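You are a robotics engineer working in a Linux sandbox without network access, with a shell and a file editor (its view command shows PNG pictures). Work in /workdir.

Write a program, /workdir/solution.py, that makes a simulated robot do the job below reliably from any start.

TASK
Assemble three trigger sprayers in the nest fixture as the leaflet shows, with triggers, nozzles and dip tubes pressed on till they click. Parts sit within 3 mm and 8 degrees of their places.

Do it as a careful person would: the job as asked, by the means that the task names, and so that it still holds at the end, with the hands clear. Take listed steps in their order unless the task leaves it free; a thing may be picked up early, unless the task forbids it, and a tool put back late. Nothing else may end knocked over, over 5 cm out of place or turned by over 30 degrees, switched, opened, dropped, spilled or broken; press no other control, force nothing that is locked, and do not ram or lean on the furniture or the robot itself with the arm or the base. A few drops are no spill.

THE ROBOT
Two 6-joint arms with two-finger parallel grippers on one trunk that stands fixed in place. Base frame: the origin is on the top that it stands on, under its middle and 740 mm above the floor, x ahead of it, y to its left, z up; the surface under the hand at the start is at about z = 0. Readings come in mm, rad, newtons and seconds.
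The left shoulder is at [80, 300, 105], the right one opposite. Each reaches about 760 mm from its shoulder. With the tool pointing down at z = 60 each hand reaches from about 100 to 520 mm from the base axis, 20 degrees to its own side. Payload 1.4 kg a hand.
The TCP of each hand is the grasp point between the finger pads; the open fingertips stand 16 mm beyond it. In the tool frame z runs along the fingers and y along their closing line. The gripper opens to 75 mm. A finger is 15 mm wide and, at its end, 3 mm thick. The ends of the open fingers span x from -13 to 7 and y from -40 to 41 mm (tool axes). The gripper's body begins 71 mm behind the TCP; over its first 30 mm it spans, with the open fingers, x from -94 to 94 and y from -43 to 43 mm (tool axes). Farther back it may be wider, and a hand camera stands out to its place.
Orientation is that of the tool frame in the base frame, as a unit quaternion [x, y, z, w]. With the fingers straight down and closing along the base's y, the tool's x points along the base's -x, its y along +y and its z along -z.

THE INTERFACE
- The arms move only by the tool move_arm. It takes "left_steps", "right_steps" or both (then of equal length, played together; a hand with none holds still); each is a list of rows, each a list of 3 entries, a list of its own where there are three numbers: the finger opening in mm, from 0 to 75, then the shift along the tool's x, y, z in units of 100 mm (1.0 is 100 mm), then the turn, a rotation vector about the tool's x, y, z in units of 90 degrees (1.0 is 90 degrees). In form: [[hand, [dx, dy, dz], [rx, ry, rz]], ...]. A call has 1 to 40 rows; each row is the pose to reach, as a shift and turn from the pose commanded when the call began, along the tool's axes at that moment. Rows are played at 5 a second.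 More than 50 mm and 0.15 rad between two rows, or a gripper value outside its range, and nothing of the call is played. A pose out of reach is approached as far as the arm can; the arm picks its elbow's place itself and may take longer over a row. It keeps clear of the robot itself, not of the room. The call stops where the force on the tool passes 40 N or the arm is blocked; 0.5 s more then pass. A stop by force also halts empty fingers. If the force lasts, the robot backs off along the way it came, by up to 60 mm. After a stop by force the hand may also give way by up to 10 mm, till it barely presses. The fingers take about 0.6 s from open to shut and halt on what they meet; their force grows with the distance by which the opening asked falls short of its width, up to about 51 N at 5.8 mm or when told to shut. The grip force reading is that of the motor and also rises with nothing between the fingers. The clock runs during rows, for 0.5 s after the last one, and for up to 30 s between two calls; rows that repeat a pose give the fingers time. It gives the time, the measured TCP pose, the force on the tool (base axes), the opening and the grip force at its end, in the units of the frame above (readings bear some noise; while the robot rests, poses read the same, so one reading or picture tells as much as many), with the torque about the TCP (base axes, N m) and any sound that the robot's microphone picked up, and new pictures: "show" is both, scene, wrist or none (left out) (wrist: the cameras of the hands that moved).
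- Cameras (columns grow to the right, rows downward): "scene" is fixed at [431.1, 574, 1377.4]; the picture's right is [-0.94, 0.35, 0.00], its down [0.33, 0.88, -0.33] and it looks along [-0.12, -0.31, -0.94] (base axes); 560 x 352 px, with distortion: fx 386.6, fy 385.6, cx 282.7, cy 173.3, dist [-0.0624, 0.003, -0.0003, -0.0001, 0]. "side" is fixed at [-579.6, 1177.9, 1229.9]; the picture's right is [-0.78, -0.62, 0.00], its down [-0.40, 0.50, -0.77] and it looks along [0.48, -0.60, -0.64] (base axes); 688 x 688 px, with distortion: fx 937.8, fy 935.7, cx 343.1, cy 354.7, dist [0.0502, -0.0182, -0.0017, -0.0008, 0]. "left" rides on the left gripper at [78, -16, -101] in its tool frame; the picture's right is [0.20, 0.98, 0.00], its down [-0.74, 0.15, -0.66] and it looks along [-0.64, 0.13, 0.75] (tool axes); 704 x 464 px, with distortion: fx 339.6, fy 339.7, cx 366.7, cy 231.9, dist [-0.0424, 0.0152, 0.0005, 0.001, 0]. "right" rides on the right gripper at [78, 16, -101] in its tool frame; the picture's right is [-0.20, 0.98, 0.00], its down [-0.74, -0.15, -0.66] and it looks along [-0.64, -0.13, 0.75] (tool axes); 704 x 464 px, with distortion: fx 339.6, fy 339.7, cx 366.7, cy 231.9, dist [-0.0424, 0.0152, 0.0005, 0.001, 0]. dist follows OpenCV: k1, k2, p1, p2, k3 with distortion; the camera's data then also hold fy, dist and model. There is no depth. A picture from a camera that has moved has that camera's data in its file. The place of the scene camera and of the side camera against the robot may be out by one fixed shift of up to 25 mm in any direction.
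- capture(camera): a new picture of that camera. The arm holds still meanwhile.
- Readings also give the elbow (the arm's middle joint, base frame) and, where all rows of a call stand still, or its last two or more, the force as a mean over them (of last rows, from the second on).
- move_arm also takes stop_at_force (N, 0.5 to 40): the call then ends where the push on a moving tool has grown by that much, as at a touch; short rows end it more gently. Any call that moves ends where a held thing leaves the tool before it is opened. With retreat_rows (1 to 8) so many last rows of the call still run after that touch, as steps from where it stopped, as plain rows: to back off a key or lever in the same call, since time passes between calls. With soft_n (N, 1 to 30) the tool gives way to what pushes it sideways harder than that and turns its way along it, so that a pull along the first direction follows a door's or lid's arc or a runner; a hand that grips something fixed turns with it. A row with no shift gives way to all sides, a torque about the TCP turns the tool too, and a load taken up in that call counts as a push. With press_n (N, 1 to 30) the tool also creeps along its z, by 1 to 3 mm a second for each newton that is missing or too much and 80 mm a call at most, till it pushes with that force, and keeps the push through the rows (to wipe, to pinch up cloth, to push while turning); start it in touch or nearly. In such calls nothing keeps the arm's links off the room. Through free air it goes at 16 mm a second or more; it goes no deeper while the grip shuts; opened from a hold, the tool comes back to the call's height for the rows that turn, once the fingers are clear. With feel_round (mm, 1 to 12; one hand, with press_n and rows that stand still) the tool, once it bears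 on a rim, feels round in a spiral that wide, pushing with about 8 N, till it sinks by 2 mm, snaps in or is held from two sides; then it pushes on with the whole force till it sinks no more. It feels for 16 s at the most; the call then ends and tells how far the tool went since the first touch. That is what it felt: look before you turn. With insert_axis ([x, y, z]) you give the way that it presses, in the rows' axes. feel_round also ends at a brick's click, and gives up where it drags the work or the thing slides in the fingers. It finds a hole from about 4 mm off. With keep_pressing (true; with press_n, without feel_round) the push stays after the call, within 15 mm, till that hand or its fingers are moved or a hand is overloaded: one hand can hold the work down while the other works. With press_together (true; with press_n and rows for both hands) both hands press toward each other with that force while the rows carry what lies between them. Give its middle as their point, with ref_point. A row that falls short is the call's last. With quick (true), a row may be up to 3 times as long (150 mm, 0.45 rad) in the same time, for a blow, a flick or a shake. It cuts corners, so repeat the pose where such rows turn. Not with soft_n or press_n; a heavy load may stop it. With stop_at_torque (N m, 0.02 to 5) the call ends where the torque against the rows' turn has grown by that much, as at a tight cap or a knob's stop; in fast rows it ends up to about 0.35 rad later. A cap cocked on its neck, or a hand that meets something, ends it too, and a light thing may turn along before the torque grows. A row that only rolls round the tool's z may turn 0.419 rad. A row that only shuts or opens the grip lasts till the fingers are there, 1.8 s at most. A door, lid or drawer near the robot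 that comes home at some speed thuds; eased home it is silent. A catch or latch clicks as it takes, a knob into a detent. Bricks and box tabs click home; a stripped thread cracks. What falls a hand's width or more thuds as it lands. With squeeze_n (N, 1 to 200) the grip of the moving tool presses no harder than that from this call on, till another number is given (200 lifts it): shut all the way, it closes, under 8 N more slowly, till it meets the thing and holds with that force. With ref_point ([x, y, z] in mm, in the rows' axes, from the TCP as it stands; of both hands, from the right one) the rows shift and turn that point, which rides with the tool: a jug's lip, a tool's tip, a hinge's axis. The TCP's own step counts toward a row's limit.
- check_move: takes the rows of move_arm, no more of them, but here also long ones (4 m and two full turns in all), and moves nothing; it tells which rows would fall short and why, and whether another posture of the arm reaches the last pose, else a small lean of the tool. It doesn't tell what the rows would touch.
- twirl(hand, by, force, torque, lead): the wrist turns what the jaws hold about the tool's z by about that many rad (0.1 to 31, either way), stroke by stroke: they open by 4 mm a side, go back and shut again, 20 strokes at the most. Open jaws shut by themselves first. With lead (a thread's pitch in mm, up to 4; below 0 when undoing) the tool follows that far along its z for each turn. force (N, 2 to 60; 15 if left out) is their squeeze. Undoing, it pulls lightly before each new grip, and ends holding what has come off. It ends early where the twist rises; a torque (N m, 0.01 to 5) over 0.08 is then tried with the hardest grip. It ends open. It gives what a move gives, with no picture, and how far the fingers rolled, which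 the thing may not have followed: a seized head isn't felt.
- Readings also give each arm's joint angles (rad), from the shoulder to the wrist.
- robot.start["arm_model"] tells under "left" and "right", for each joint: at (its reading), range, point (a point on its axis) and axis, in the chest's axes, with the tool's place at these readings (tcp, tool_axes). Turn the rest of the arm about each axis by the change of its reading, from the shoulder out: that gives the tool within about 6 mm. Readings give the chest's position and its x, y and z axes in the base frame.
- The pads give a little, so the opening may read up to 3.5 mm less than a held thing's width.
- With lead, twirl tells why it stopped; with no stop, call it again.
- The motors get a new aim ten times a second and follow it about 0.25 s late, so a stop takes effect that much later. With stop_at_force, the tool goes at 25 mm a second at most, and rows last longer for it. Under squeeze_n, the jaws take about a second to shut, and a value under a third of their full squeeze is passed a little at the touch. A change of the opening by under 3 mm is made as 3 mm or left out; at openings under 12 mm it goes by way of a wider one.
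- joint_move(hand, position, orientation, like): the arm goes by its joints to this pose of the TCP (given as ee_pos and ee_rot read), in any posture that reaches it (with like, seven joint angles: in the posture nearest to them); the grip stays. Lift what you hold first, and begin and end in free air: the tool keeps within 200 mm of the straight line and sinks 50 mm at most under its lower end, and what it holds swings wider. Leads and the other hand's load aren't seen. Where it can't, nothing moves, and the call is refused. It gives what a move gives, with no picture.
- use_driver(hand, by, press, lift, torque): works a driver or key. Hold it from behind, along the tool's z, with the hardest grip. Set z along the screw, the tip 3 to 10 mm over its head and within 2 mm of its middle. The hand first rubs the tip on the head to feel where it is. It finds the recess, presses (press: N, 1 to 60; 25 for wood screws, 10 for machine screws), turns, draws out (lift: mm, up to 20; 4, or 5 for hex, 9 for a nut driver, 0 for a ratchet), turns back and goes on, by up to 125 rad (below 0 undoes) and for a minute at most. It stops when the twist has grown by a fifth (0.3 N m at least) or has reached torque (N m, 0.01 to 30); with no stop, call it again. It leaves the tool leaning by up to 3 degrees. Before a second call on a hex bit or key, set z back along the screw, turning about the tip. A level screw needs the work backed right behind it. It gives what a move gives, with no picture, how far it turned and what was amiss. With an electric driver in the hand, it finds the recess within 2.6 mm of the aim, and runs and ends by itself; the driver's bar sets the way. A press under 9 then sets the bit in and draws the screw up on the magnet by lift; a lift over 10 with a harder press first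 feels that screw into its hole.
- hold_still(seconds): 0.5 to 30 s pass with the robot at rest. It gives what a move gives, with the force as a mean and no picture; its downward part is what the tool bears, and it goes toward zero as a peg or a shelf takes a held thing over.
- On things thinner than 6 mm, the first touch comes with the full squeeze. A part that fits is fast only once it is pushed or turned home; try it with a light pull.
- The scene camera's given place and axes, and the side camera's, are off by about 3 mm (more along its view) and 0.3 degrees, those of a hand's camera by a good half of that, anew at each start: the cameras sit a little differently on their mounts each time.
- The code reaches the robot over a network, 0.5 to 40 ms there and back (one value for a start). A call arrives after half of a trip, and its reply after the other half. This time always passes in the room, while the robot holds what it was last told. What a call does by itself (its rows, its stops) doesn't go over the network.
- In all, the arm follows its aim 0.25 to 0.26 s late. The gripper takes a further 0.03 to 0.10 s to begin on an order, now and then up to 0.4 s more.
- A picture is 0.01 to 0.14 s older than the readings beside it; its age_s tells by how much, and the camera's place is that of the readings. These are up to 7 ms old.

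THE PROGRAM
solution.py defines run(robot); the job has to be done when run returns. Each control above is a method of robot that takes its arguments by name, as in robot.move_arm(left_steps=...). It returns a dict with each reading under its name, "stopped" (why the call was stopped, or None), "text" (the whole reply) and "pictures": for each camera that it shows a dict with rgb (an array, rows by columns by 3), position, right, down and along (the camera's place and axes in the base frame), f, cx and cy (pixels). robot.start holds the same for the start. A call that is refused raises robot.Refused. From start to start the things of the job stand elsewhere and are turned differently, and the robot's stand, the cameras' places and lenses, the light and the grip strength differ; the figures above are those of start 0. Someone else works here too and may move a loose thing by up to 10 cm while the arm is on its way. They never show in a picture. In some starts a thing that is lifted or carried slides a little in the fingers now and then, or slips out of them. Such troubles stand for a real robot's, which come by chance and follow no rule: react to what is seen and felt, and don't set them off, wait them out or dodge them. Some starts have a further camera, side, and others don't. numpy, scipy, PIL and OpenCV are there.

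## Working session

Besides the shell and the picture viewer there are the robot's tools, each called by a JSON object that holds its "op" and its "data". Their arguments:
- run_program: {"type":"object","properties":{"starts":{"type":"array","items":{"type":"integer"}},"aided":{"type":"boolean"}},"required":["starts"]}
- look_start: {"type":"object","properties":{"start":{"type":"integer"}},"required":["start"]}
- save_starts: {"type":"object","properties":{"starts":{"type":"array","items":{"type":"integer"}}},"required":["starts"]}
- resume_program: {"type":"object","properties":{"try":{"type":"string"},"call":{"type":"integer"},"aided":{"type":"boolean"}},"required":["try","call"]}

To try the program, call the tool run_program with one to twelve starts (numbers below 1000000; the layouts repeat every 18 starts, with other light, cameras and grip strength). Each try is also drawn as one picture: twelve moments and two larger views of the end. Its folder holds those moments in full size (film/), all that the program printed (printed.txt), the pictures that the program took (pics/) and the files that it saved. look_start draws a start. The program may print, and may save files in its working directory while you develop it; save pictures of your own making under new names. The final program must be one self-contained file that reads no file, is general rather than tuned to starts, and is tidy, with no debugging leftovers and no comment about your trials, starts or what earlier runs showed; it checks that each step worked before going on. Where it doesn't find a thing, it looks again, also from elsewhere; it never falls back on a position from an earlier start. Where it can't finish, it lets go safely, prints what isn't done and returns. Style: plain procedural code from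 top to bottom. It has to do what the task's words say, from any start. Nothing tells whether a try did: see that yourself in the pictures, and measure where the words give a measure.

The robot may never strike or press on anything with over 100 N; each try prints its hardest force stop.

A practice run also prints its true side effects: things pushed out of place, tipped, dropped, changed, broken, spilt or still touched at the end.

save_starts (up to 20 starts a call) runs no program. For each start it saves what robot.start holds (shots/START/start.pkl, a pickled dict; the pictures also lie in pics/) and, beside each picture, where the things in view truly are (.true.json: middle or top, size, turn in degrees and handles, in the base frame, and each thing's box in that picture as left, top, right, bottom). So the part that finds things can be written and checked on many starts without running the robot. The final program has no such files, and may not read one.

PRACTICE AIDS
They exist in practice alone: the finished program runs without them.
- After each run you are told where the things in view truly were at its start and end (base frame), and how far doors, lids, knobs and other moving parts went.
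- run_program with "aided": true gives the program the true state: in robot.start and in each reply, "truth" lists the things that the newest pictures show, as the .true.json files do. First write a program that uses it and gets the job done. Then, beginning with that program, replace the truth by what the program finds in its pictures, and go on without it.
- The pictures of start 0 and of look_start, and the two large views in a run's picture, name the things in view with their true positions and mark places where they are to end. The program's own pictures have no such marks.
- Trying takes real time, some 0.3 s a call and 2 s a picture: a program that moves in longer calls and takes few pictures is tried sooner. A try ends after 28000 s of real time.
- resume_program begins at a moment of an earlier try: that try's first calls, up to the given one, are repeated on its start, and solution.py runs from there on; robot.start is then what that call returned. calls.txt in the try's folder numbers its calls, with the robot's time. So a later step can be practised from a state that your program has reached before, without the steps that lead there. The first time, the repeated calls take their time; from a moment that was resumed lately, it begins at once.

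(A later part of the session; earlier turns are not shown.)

```bash
cd /workdir && ls && ls src dev && wc -l src/*.py && cat src/a_geom.py src/b_models.py src/c_arm.py
```

```text
dev
pics
runs
shots
solution.py
src
start0
view
dev:
body.pkl
bodyp.pkl
build.sh
cal0.pkl
cal1.pkl
cal12.pkl
cal13.pkl
cal2.pkl
cal3.pkl
calls.py
dv.py
err.py
exp.py
fix.pkl
joints.py
kin.py
lib0.py
lib1.py
lin.pkl
lin.py
lin2.py
mask_left.npy
mask_right.npy
mfing.py
mfix.py
mock.py
mont.py
mparts.py
mstat.py
n.sh
off.py
ov.py
overview.py
pfit.py
rough.py
slides.py
t.py
t2.py
t3.py
t4.py
t5.py
t6.py
t7.py
t8.py
t9.py
th_body.pkl
th_nozzle.pkl
th_piston.pkl
th_stat.pkl
th_trigger.pkl
th_tube.pkl
tr.py
vis.py
vw.py
wrap.py
x_body.py
x_joint.py
x_probe.py

src:
a_geom.py
b_models.py
c_arm.py
d_see.py
e_space.py
f_find.py
g_parts.py
h_survey.py
i_plan.py
j_act.py
k_run.py
   91 src/a_geom.py
  205 src/b_models.py
  218 src/c_arm.py
  357 src/d_see.py
  142 src/e_space.py
   73 src/f_find.py
  275 src/g_parts.py
  110 src/h_survey.py
  174 src/i_plan.py
  347 src/j_act.py
   72 src/k_run.py
 2064 total
"""Assemble three trigger sprayers in the nest fixture.

The hand cameras find the fixture, the trays and the loose parts by fitting edge
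models to their pictures; the same fits calibrate the arms. Each part is then
picked, turned or passed on by way of the table where need be, lined up with its
seat by sight, pressed home and checked. Lengths are in mm, angles in rad, and a
pose is a 4 x 4 matrix.
"""
from types import SimpleNamespace as Record

import cv2
import numpy as np
from scipy.spatial import ConvexHull
from scipy.spatial.transform import Rotation

DEG = np.pi / 180
X, Y, Z = 0, 1, 2


# ---------------------------------------------------------------- poses

def turn(axis, angle):
    """Poses that turn by the given angles about one of the three axes."""
    angle = np.asarray(angle, float)
    i, j = (axis + 1) % 3, (axis + 2) % 3
    T = np.zeros(angle.shape + (4, 4)) + np.eye(4)
    T[..., i, i] = T[..., j, j] = np.cos(angle)
    T[..., j, i] = np.sin(angle)
    T[..., i, j] = -np.sin(angle)
    return T


def shift(x=0.0, y=0.0, z=0.0):
    T = np.zeros(np.broadcast(x, y, z).shape + (4, 4)) + np.eye(4)
    T[..., X, 3], T[..., Y, 3], T[..., Z, 3] = x, y, z
    return T


def inv(T):
    out = T.copy()
    out[..., :3, :3] = np.swapaxes(T[..., :3, :3], -1, -2)
    out[..., :3, 3:] = -out[..., :3, :3] @ T[..., :3, 3:]
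    return out


def apply(T, points):
    return np.asarray(points) @ np.swapaxes(T[..., :3, :3], -1, -2) + T[..., None, :3, 3]


def length(v):
    return np.linalg.norm(v, axis=-1)


def unit(v):
    return v / np.maximum(length(v), 1e-9)[..., None]


def spin(twist):
    """Poses that turn by the given rotation vectors."""
    twist = np.asarray(twist, float)
    angle = length(twist)[..., None, None]
    K = np.zeros(twist.shape[:-1] + (4, 4))
    K[..., (Z, X, Y), (Y, Z, X)] = unit(twist)
    K = K - np.swapaxes(K, -1, -2)
    return np.eye(4) + np.sin(angle) * K + (1 - np.cos(angle)) * K @ K


def nudge(T, step):
    """T shifted by step[:3] and turned about its own origin by step[3:]."""
    step = np.asarray(step, float)
    out = spin(step[..., 3:]) @ T
    out[..., :3, 3] = T[..., :3, 3] + step[..., :3]
    return out


def angle_between(A, B):
    return np.arccos(np.clip(((A * B)[..., :3, :3].sum((-1, -2)) - 1) / 2, -1, 1))


def gap(A, B):
    """The step that nudges B onto A."""
    R = A[..., :3, :3] @ np.swapaxes(B[..., :3, :3], -1, -2)
    axis = (R - np.swapaxes(R, -1, -2))[..., (Z, X, Y), (Y, Z, X)]
    angle = np.arctan2(length(axis), np.trace(R, axis1=-2, axis2=-1) - 1)
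    return np.concatenate([(A - B)[..., :3, 3], unit(axis) * angle[..., None]], -1)


def spread(mm, rad):
    return np.repeat([mm, rad], 3)


# ---------------------------------------------------------------- shapes

def rect(x0, x1, y0, y1, z):
    return [(x0, y0, z), (x1, y0, z), (x1, y1, z), (x0, y1, z)]


def square(x, y, half, z):
    return rect(x - half, x + half, y - half, y + half, z)


def box(x0, x1, y0, y1, z0, z1):
    return rect(x0, x1, y0, y1, z0) + rect(x0, x1, y0, y1, z1)


def ring(x, y, z, radius, axis=Z, count=24):
    angles = np.arange(count) * 2 * np.pi / count
    return [(x + a, y + b, z) if axis == Z else (x, y + a, z + b)
            for a, b in zip(radius * np.sin(angles), radius * np.cos(angles))]


def depth_in(planes, points):
    return -(points @ planes[:, :3].T + planes[:, 3]).max(-1)


def shape(solids, marks=(), step=1.5, bulk=(), most=200):
    """A union of convex solids, with points sampled along its edges.

    A mark is an outline drawn on a face: (corners, the face's normal, shade), where
    the shade is 1 if it is darker inside, -1 if lighter and 0 if either. Bulk is
    roughly known: it takes room and hides things, but gives no edges.
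    """
    solids = [np.array(s, float) for s in [*solids, *bulk]]
    hulls = [ConvexHull(s) for s in solids]
    planes = [h.equations[np.unique(h.equations.round(3) + 0.0, axis=0, return_index=True)[1]]
              for h in hulls]
    edges = []
    for k, hull in enumerate(hulls[:len(hulls) - len(bulk)]):
        for i, corners in enumerate(hull.points[hull.simplices]):
            for c, j in enumerate(hull.neighbors[i]):
                n1, n2 = hull.equations[i, :3], hull.equations[j, :3]
                if j > i and n1 @ n2 < 0.9995:
                    edges.append((corners[c - 1], corners[c - 2], n1, n2, n1 @ n2 < 0.94, k, 0))
    for corners, normal, shade in marks:
        A = np.array(corners, float)
        sense = np.sign(np.cross(A[1] - A[0], A[2] - A[1]) @ normal)
        edges += [(a, b, normal, normal, True, -1, shade * sense)
                  for a, b in zip(A, np.roll(A, -1, 0))]
    rows = []
    for a, b, n1, n2, *rest in edges:
        count = min(max(1, round(length(b - a) / step)), most)
        rows += [(*(a + (b - a) * (i + 0.5) / count), *(b - a) / count, *n1, *n2, *rest)
                 for i in range(count)]
    rows = np.array(rows)
    P, N1, N2, owner = rows[:, :3], rows[:, 6:9], rows[:, 9:12], rows[:, 13]

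    def filled(points):
        return np.any([(depth_in(p, points) > 0) & (owner != k) for k, p in enumerate(planes)], 0)

    keep = ~(filled(P + 0.1 * N1 - 0.02 * N2) & filled(P + 0.1 * N2 - 0.02 * N1))
    for A, B in ((N1, N2), (N2, N1)):
        beyond = P + 0.3 * unit(B - A * (A * B).sum(1, keepdims=True))
        keep &= ~filled(beyond - 0.12 * A) | filled(beyond + 0.12 * A)
    rows = rows[keep | (owner < 0)]
    corners = np.vstack(solids)
    middle = (corners.min(0) + corners.max(0)) / 2
    return Record(solids=solids, planes=planes, corners=corners, middle=middle,
                  radius=length(corners - middle).max(), points=rows[:, :3], along=rows[:, 3:6],
                  n1=rows[:, 6:9], n2=rows[:, 9:12], sharp=rows[:, 12] > 0, mark=rows[:, 13] < 0,
                  shade=rows[:, 14])


TIP = 15.5                      # the fingertips' place along the tool's z
FINGER = np.array([             # z, back, front, inner face, outer face
    [TIP, -5.95, 6.1, -0.09, 2.85], [-11.1, -29.1, 6.1, 0.75, 7.65],
    [-42, -57, 6.5, 2.83, 20.3], [-52, -68, 6.6, 3.5, 23.5], [-70, -94, 6.6, 3.5, 23.5]])


def finger_shape(side):
    levels = [rect(back, front, side * inner, side * outer, z)
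              for z, back, front, inner, outer in FINGER]
    form = shape([a + b for a, b in zip(levels, levels[1:])])
    form.sharp[:] = False
    form.n1[form.points[:, Z] < -41] = 0
    return form


NEST_PITCH, PLATE = 85.0, 16.0


def pockets(pitch, floor):
    solids = []
    for y in (-pitch, 0, pitch):
        near, far = y - 21.55, y + 21.55
        solids += [box(-34.4, -15.8, near, far, floor, floor + 14),
                   box(27.2, 36, near, far, floor, floor + 33.7)
                   + rect(30.2, 36, near, far, floor + 37.7)]
        solids += [box(-15.8, 27.2, y + s * 14.63, y + s * 21.55, floor, floor + 14.8)
                   + rect(-15.8, 27.2, y + s * 16.6, y + s * 21.55, floor + 16.8) for s in (-1, 1)]
    return solids


def plate(x, y, top, bevel):
    return (box(-x, x, -y, y, bevel, top - bevel)
            + box(bevel - x, x - bevel, bevel - y, y - bevel, 0, top))


def fixture_shape():
    bolts = [ring(x, y, PLATE, 6, count=6) + ring(x, y, PLATE + 3.4, 6, count=6)
             for x in (-36.5, 36.5) for y in (-128, 128)]
    return shape([plate(48.55, 140.05, PLATE, 2.1)] + pockets(NEST_PITCH, PLATE) + bolts, step=3)


def lathe(axis, x, z, *steps):
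    """A round solid from pairs of (place along the axis, radius)."""
    return sum((ring(x, 0, at, r) if axis == Z else ring(at, 0, z, r, X) for at, r in steps), [])


def body_tray_shape():
    return shape([plate(44.2, 102, 6, 1.5)], step=3, bulk=[
        box(*span, y - 24, y + 24, 6, top)
        for y in (-66, 0, 66) for span, top in (((-36, 26), 23.5), ((26, 38), 44.5))])


def rack_shape():
    return shape([plate(58, 75, 6, 1.2)] + [box(x - 2.8, x + 2.8, y - 7.8, y + 7.8, 6, 21.5)
                                            for x in (-34.8, 34.8) for y in (-48, 0, 48)], step=3)


def parts_tray_shape():
    solids = [plate(85, 100, 8, 1.7)]
    for y in (-62, 0, 62):
        solids += [lathe(Z, 60, 0, (8, 2.9), (12, 2.9)) + np.array([0, y, 0]),
                   box(7.5, 16.5, y - 4.5, y + 4.5, 8, 17), box(-68.6, -51.4, y - 8.6, y + 8.6, 8, 12),
                   box(-8.3, -5.7, y - 5.7, y + 5.7, 8, 16.3)]
    return shape(solids, step=3)


def leaflet_shape():
    """The leaning card, from the middle of its lower edge."""
    return shape([rect(0, 3, -210, 210, 1) + rect(148, 151, -210, 210, 265),
                  box(0, 192, -210, 210, 0, 1)], step=6)


def stand_shape():
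    """The robot's mast and the feet of its arms."""
    return shape([lathe(Z, 0, 0, (0, 50), (38, 50))], bulk=[
        box(-40, 35, -32, 32, 38, 90), rect(-40, 25, -25, 25, 90) + rect(-150, -60, -25, 25, 400),
        *[box(25, 95, y - 100, y + 100, 0, 1.5) for y in (-300, 300)],
        *[ring(60, y, 0, 36) + ring(66, y, 140, 46) for y in (-300, 300)]])


POST, BORE, COLLAR = 3.57, -14.46, 30.0     # a body's x of post and bore, and z of its collar


def body_shape():
    solids = [rect(-10.9, 16.3, -10, 10, 0) + rect(-11.9, 17.3, -13.5, 13.5, 4)
              + box(-18, 20.96, -13.5, 13.5, 7.5, 33.7),
              rect(-6.1, 20.96, -13.5, 13.5, 33.7) + rect(-5.2, 17.07, -11.57, 11.57, 46.9),
              square(POST, 0, 4.95, 46.9) + square(POST, 0, 4.95, 58.3)
              + square(POST, 0, 3.56, 59.8),
              lathe(Z, POST, 0, (59.8, 3.6), (68.3, 3.6), (70.25, 2.55)),
              lathe(Z, BORE, 0, (33.7, 7.22), (49.15, 7.22)),
              lathe(X, 0, COLLAR, (-41.9, 14.0), (-41.1, 15.42), (-25.35, 15.42))]
    return shape(solids, [(ring(BORE, 0, 49.15, 5.02), (0, 0, 1), 1),
                          (ring(-41.9, 0, COLLAR, 3.6, X), (-1, 0, 0), 1)],
                 bulk=[box(-25.35, -18, -5.5, 5.5, 23, 35)])


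def piston_shape():
    return shape([lathe(Z, 0, 0, (0, 3.3), (1.6, 4.9), (19.2, 4.9), (20, 4.15))],
                 [(ring(0, 0, 20.3, 2, count=12), (0, 0, 1), 1)], 1.0)


def trigger_shape():
    ribs = [[(x, y, z) for y in (-8.33, 8.33) for z in heights] for x, heights in zip(
        np.linspace(-8.33, -37.55, 5),
        ((8.3, 12.28), (8.66, 11.5), (10.34, 13.5), (14.5, 17.7), (21.4, 25)))]
    hub = square(0, 0, 8.33, 0) + square(0, 0, 8.33, 12.28)
    return shape([hub] + [a + b for a, b in zip(ribs, ribs[1:])],
                 [(square(0, 0, 5.22, 12.28), (0, 0, 1), 0), (square(0, 0, 6.4, 0), (0, 0, -1), 0)],
                 1.2)


def nozzle_shape():
    return shape([square(0, 0, 8.5, 0) + square(0, 0, 8.5, 13.14) + square(0, 0, 6.6, 15.63)],
                 [(ring(0, 0, 15.7, 2.96), (0, 0, 1), -1), (square(0, 0, 4.8, 0), (0, 0, -1), 1)], 1.0)


def tube_shape():
    return shape([lathe(X, 0, 0, (-108.5, 1.0), (-106, 2.03), (-21.3, 2.03)),
                  lathe(X, 0, 0, (-21.3, 3.0), (-19.8, 5.98), (-8.5, 5.98)),
                  lathe(X, 0, 0, (-8.5, 3.2), (-1.2, 3.2), (0, 2.2))], most=24)


VIOLET = ("trigger", "nozzle")
TRAYS = ("parts tray", "rack", "body tray")
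CLEAR_ROWS = 0.78               # the gripper's body fills a hand picture below this share

SHAPES = {"finger+": finger_shape(1), "finger-": finger_shape(-1), "fixture": fixture_shape(),
          "body": body_shape(), "piston": piston_shape(), "trigger": trigger_shape(),
          "nozzle": nozzle_shape(), "tube": tube_shape(), "body tray": body_tray_shape(),
          "rack": rack_shape(), "parts tray": parts_tray_shape(), "leaflet": leaflet_shape(),
          "stand": stand_shape()}


# ---------------------------------------------------------------- the arms

UPPER_ARM, FOREARM, WRIST, ELBOW_BEND = 264.0, 252.24, 73.9, 0.24017
JOINT_MIN = np.array([-2.583, -1.536, 0.035, -1.536, 0.035, -2.059])
JOINT_MAX = np.array([2.583, 2.059, 3.054, 1.536, 3.107, 2.059])
FRICTION = np.array([0.7, 3.0, 3.2, 8.5, 8.5, 10.0]) * 1e-3     # rad by which a joint trails
STIFFNESS = np.array([250, 300, 350, 17, 15, 10]) * 1e3         # N mm per rad


def links(arm, q):
    """Frames of the six joints and of the tool."""
    q = np.moveaxis(np.asarray(q, float), -1, 0)
    s = arm.side
    steps = (shift(60, 300 * s, 104.9) @ turn(Z, -s * q[0]),
             shift(20) @ turn(Y, q[1]),
             shift(z=UPPER_ARM) @ turn(Y, q[2] - ELBOW_BEND),
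             shift(z=FOREARM) @ turn(Y, q[3] + ELBOW_BEND),
             shift(z=WRIST) @ turn(X, -s * (q[4] - np.pi / 2)),
             turn(Z, -s * q[5]),
             shift(44, 0, 166.4))
    frames = [steps[0]]
    for step in steps[1:]:
        frames.append(frames[-1] @ step)
    return frames


def tool_at(arm, q):
    return links(arm, q)[-1]


def joints_for(arm, T):
    """Joint angles for tool poses; nan where the arm is too short."""
    s = arm.side
    wrist = (shift(-60, -300 * s, -104.9) @ T @ shift(-44, 0, -166.4))[..., :3, 3]
    swing = np.arctan2(wrist[..., Y], wrist[..., X])
    M = turn(Z, -swing) @ T
    dip = np.arctan2(M[..., X, Z], M[..., Z, Z]) % (2 * np.pi)
    out = np.hypot(wrist[..., X], wrist[..., Y]) - 20 - WRIST * np.sin(dip)
    up = wrist[..., Z] - WRIST * np.cos(dip)
    fold = (out ** 2 + up ** 2 - UPPER_ARM ** 2 - FOREARM ** 2) / (2 * UPPER_ARM * FOREARM)
    elbow = np.arccos(np.where(np.abs(fold) < 0.97, fold, np.nan))
    lean = np.arctan2(out, up) - np.arctan2(FOREARM * np.sin(elbow),
                                            UPPER_ARM + FOREARM * np.cos(elbow))
    return np.stack([-s * swing, lean, elbow + ELBOW_BEND, dip - lean - elbow - ELBOW_BEND,
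                     np.pi / 2 + s * np.arcsin(np.clip(M[..., Y, Z], -1, 1)),
                     -s * np.arctan2(M[..., Y, X], M[..., Y, Y])], -1)


def leeway(q):
    """How far the joints stay from their limits."""
    return np.nan_to_num(np.minimum(q - JOINT_MIN, JOINT_MAX - q).min(-1), nan=-1.0)


def jacobian(arm, q, point=None):
    frames = links(arm, q)
    point = frames[-1][:3, 3] if point is None else point
    s = arm.side
    axes = np.array([sign * F[:3, k] for F, k, sign
                     in zip(frames, (Z, Y, Y, Y, X, Z), (-s, 1, 1, 1, -s, -s))])
    return np.vstack([np.cross(axes, point - np.array(frames[:6])[:, :3, 3]).T, axes.T])


def error_terms(arm, q, way):
    """How the true joint angles depart from those read: offsets, sag, gain and backlash."""
    frames = links(arm, q)
    weight = -0.013 * jacobian(arm, q, (frames[5] @ shift(z=15))[:3, 3])[Z]
    weight[:3] -= 0.010 * jacobian(arm, q, (frames[2] + frames[3])[:3, 3] / 2)[Z, :3]
    weight[:2] -= 0.006 * jacobian(arm, q, frames[2][:3, 3])[Z, :2]
    weight[3:] = -0.007 * jacobian(arm, q, (frames[5] @ shift(z=60))[:3, 3])[Z, 3:]
    return np.hstack([np.eye(6), np.diag(weight - [0, 8, 5, 0, 0, 0]),
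                      np.diag(q - [0, 0.3, 1.6, 1.0, 1.57, 0]), np.diag(way), np.zeros((6, 6))])


ERROR_UNITS = np.concatenate([np.full(24, DEG), spread(1, DEG)])
ERROR_MEAN = ERROR_UNITS * np.ravel([       # offset, sag, gain, backlash; the pose of the base
    [0, 0.75, -0.2, 0, 0, 0], [0, 0.04, 0.13, 0.85, 0.55, 0], [0, -0.05, -0.07, -0.06, -0.45, 0],
    [-0.11, -0.03, -0.01, -0.04, -0.06, -0.04], [-0.2, 0, 0.9, 0, -0.95, 0]])
ERROR_SPREAD = ERROR_UNITS * np.ravel([
    [0.5, 0.4, 0.5, 2.5, 2.5, 3.5], [0.01, 0.03, 0.04, 0.2, 0.15, 0.01], [0.1] * 6,
    [0.02] * 6, [1.0, 1.0, 0.7, 0.3, 0.4, 0.01]])


def base_pose(arm, error):
    """Where the arm truly stands, given that its readings are zeroed on the first pose."""
    tip = tool_at(arm, arm.first + error @ arm.first_terms.T)[..., :3, 3]
    return (nudge(shift(*tool_at(arm, arm.first)[:3, 3]), error[..., -6:])
            @ shift(*np.moveaxis(-tip, -1, 0)))


def set_error(arm, error):
    arm.error, arm.base = error, base_pose(arm, error)


def true_joints(arm):
    return arm.q + error_terms(arm, arm.q, arm.way) @ arm.error


def read_joints(arm, true, way):
    """The readings at which the joints truly stand at the given angles."""
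    return true - error_terms(arm, true - arm.error[:6], way) @ arm.error


def hand_at(arm, true):
    return arm.base @ tool_at(arm, true)


def reach(arm, T):
    """True joint angles for true tool poses."""
    return joints_for(arm, inv(arm.base) @ T)


def hand_now(arm):
    return hand_at(arm, true_joints(arm))


def reported_pose(reply, name):
    T = shift(*reply[name + "_ee_pos"])
    T[:3, :3] = Rotation.from_quat(reply[name + "_ee_rot"]).as_matrix()
    return T


def take_readings(arm, reply):
    """Merge the joint and pose readings, which are each a little noisy."""
    q = np.delete(np.array(reply[arm.name + "_joint angles"], float), 2)
    noise = spread(0.15, 0.0008)
    J = jacobian(arm, q) / noise[:, None]
    miss = gap(reported_pose(reply, arm.name), tool_at(arm, q)) / noise
    arm.q = q + np.linalg.solve(J.T @ J + np.eye(6) / 0.0007 ** 2, J.T @ miss)
    arm.width = float(reply[arm.name + "_width"])
    arm.force = np.array(reply.get(arm.name + "_mean force", reply[arm.name + "_wrist_force"]))


def new_arm(name, side, start):
    arm = Record(name=name, side=side, way=np.zeros(6), doubt=0.1, opening=75.0, parked=False,
                 load=None)
    take_readings(arm, start)
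    arm.aim = tool_at(arm, arm.q)
    arm.mount = inv(arm.aim) @ camera_pose(start["pictures"][name])
    arm.first, arm.first_terms = arm.q, error_terms(arm, arm.q, arm.way)
    set_error(arm, ERROR_MEAN)
    return arm


def posture(arm, swing, out, up, lean, roll=0):
    """Joint angles for a hand swung outward, leaning away and rolled by so many degrees."""
    q = joints_for(arm, shift(60 + out, 300 * arm.side, up) @ turn(Y, np.pi - lean * DEG))
    return q + np.array([-swing, 0, 0, 0, 0, roll]) * DEG


def play(job, arm, aims, **options):
    """Command a run of joint angles, one a row. False if the robot cut it short."""
    poses = tool_at(arm, np.clip(aims, JOINT_MIN + 0.004, JOINT_MAX - 0.004))
    rows = []
    for before, after in zip([arm.aim, *poses], poses):
        step = gap(after, before)
        parts = int(max(length(step[:3]) / 49, length(step[3:]) / 0.147)) + 1
        rows += [nudge(before, step * (k + 1) / parts) for k in range(parts)]
    for first in range(0, len(rows), 40):
        chunk = rows[first:first + 40]
        steps = [gap(inv(arm.aim) @ T, np.eye(4)) for T in chunk]
        job.reply = job.robot.move_arm(**options, **{arm.name + "_steps": [
            [float(arm.opening), (s[:3] / 100).tolist(), (s[3:] / (90 * DEG)).tolist()]
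            for s in steps]})
        before = arm.q
        take_readings(arm, job.reply)
        arm.way = np.clip(arm.way + (arm.q - before) / 0.002, -1, 1)
        job.clicks += any(sound in job.reply["text"] for sound in ("snap", "click"))
        if job.reply["stopped"] or "out of reach" in job.reply["text"]:
            line = np.array([nudge(A, gap(B, A) * u) for A, B in zip([arm.aim, *chunk], chunk)
                             for u in np.linspace(0, 1, 25)])
            misses = length(gap(line, tool_at(arm, arm.q)) / spread(6, 0.04))
            arm.aim = line[misses.argmin()] if misses.min() < 1 else tool_at(arm, arm.q)
            arm.doubt = 1.0
            return False
        arm.aim = chunk[-1]
    return True


def follow(job, arm, route, pace=40.0, rest=1):
    """Move through true joint angles at up to pace mm a row, leading each joint by its friction.

    A stop leaves the commanded pose in doubt, so long moves also serve to find it again.
    """
    aims, at, way = [joints_for(arm, arm.aim)], arm.q, arm.way
    for before, after in zip([true_joints(arm), *route], route):
        way = np.where(np.abs(after - before) > 0.0015, np.sign(after - before), way)
        goal = read_joints(arm, after, way)
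        aims += list(np.linspace(at, goal, 9) + np.clip(1.5 * (goal - at), -FRICTION, FRICTION))
        at = goal
    poses = tool_at(arm, aims)
    steps = gap(poses[1:], poses[:-1])
    run = np.cumsum([0, *np.maximum(length(steps[:, :3]), 320 * length(steps[:, 3:])) + 1e-6])
    count = int(run[-1] / pace) + 2
    speed = np.minimum(1, np.minimum(np.arange(count), np.arange(count)[::-1]) * 0.5 + 0.5)
    marks = np.concatenate([np.cumsum(speed) / speed.sum(), np.ones(rest)]) * run[-1]
    if not play(job, arm, np.transpose([np.interp(marks, run, a) for a in np.transpose(aims)])):
        return False
    note("miss", round(run[-1]), gap(tool_at(arm, arm.q), tool_at(arm, at))[:3], (arm.q - at) * 1e3, arm.force)
    if run[-1] > 60 and rest and leeway(aims[-1]) > 0:
        arm.aim = tool_at(arm, aims[-1] + arm.doubt * np.clip(arm.q - at, -0.03, 0.03))
        arm.doubt /= 1 + arm.doubt
    return True


def set_fingers(job, arm, opening, rows=2, **options):
    arm.opening = float(np.clip(opening, 0, 75))
    return play(job, arm, [joints_for(arm, arm.aim)] * rows, **options)


def glide(job, arm, T, pace=15.0, rest=1):
    """Move the hand to a pose in a straight line."""
    now = hand_now(arm)
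    step = gap(T, now)
    shares = np.linspace(0, 1, int(length(step[:3]) / 12) + 2)[1:]
    route = reach(arm, nudge(now, shares[:, None] * step))
    return leeway(route - arm.error[:6]).min() > -0.05 and follow(job, arm, route, pace, rest)
```

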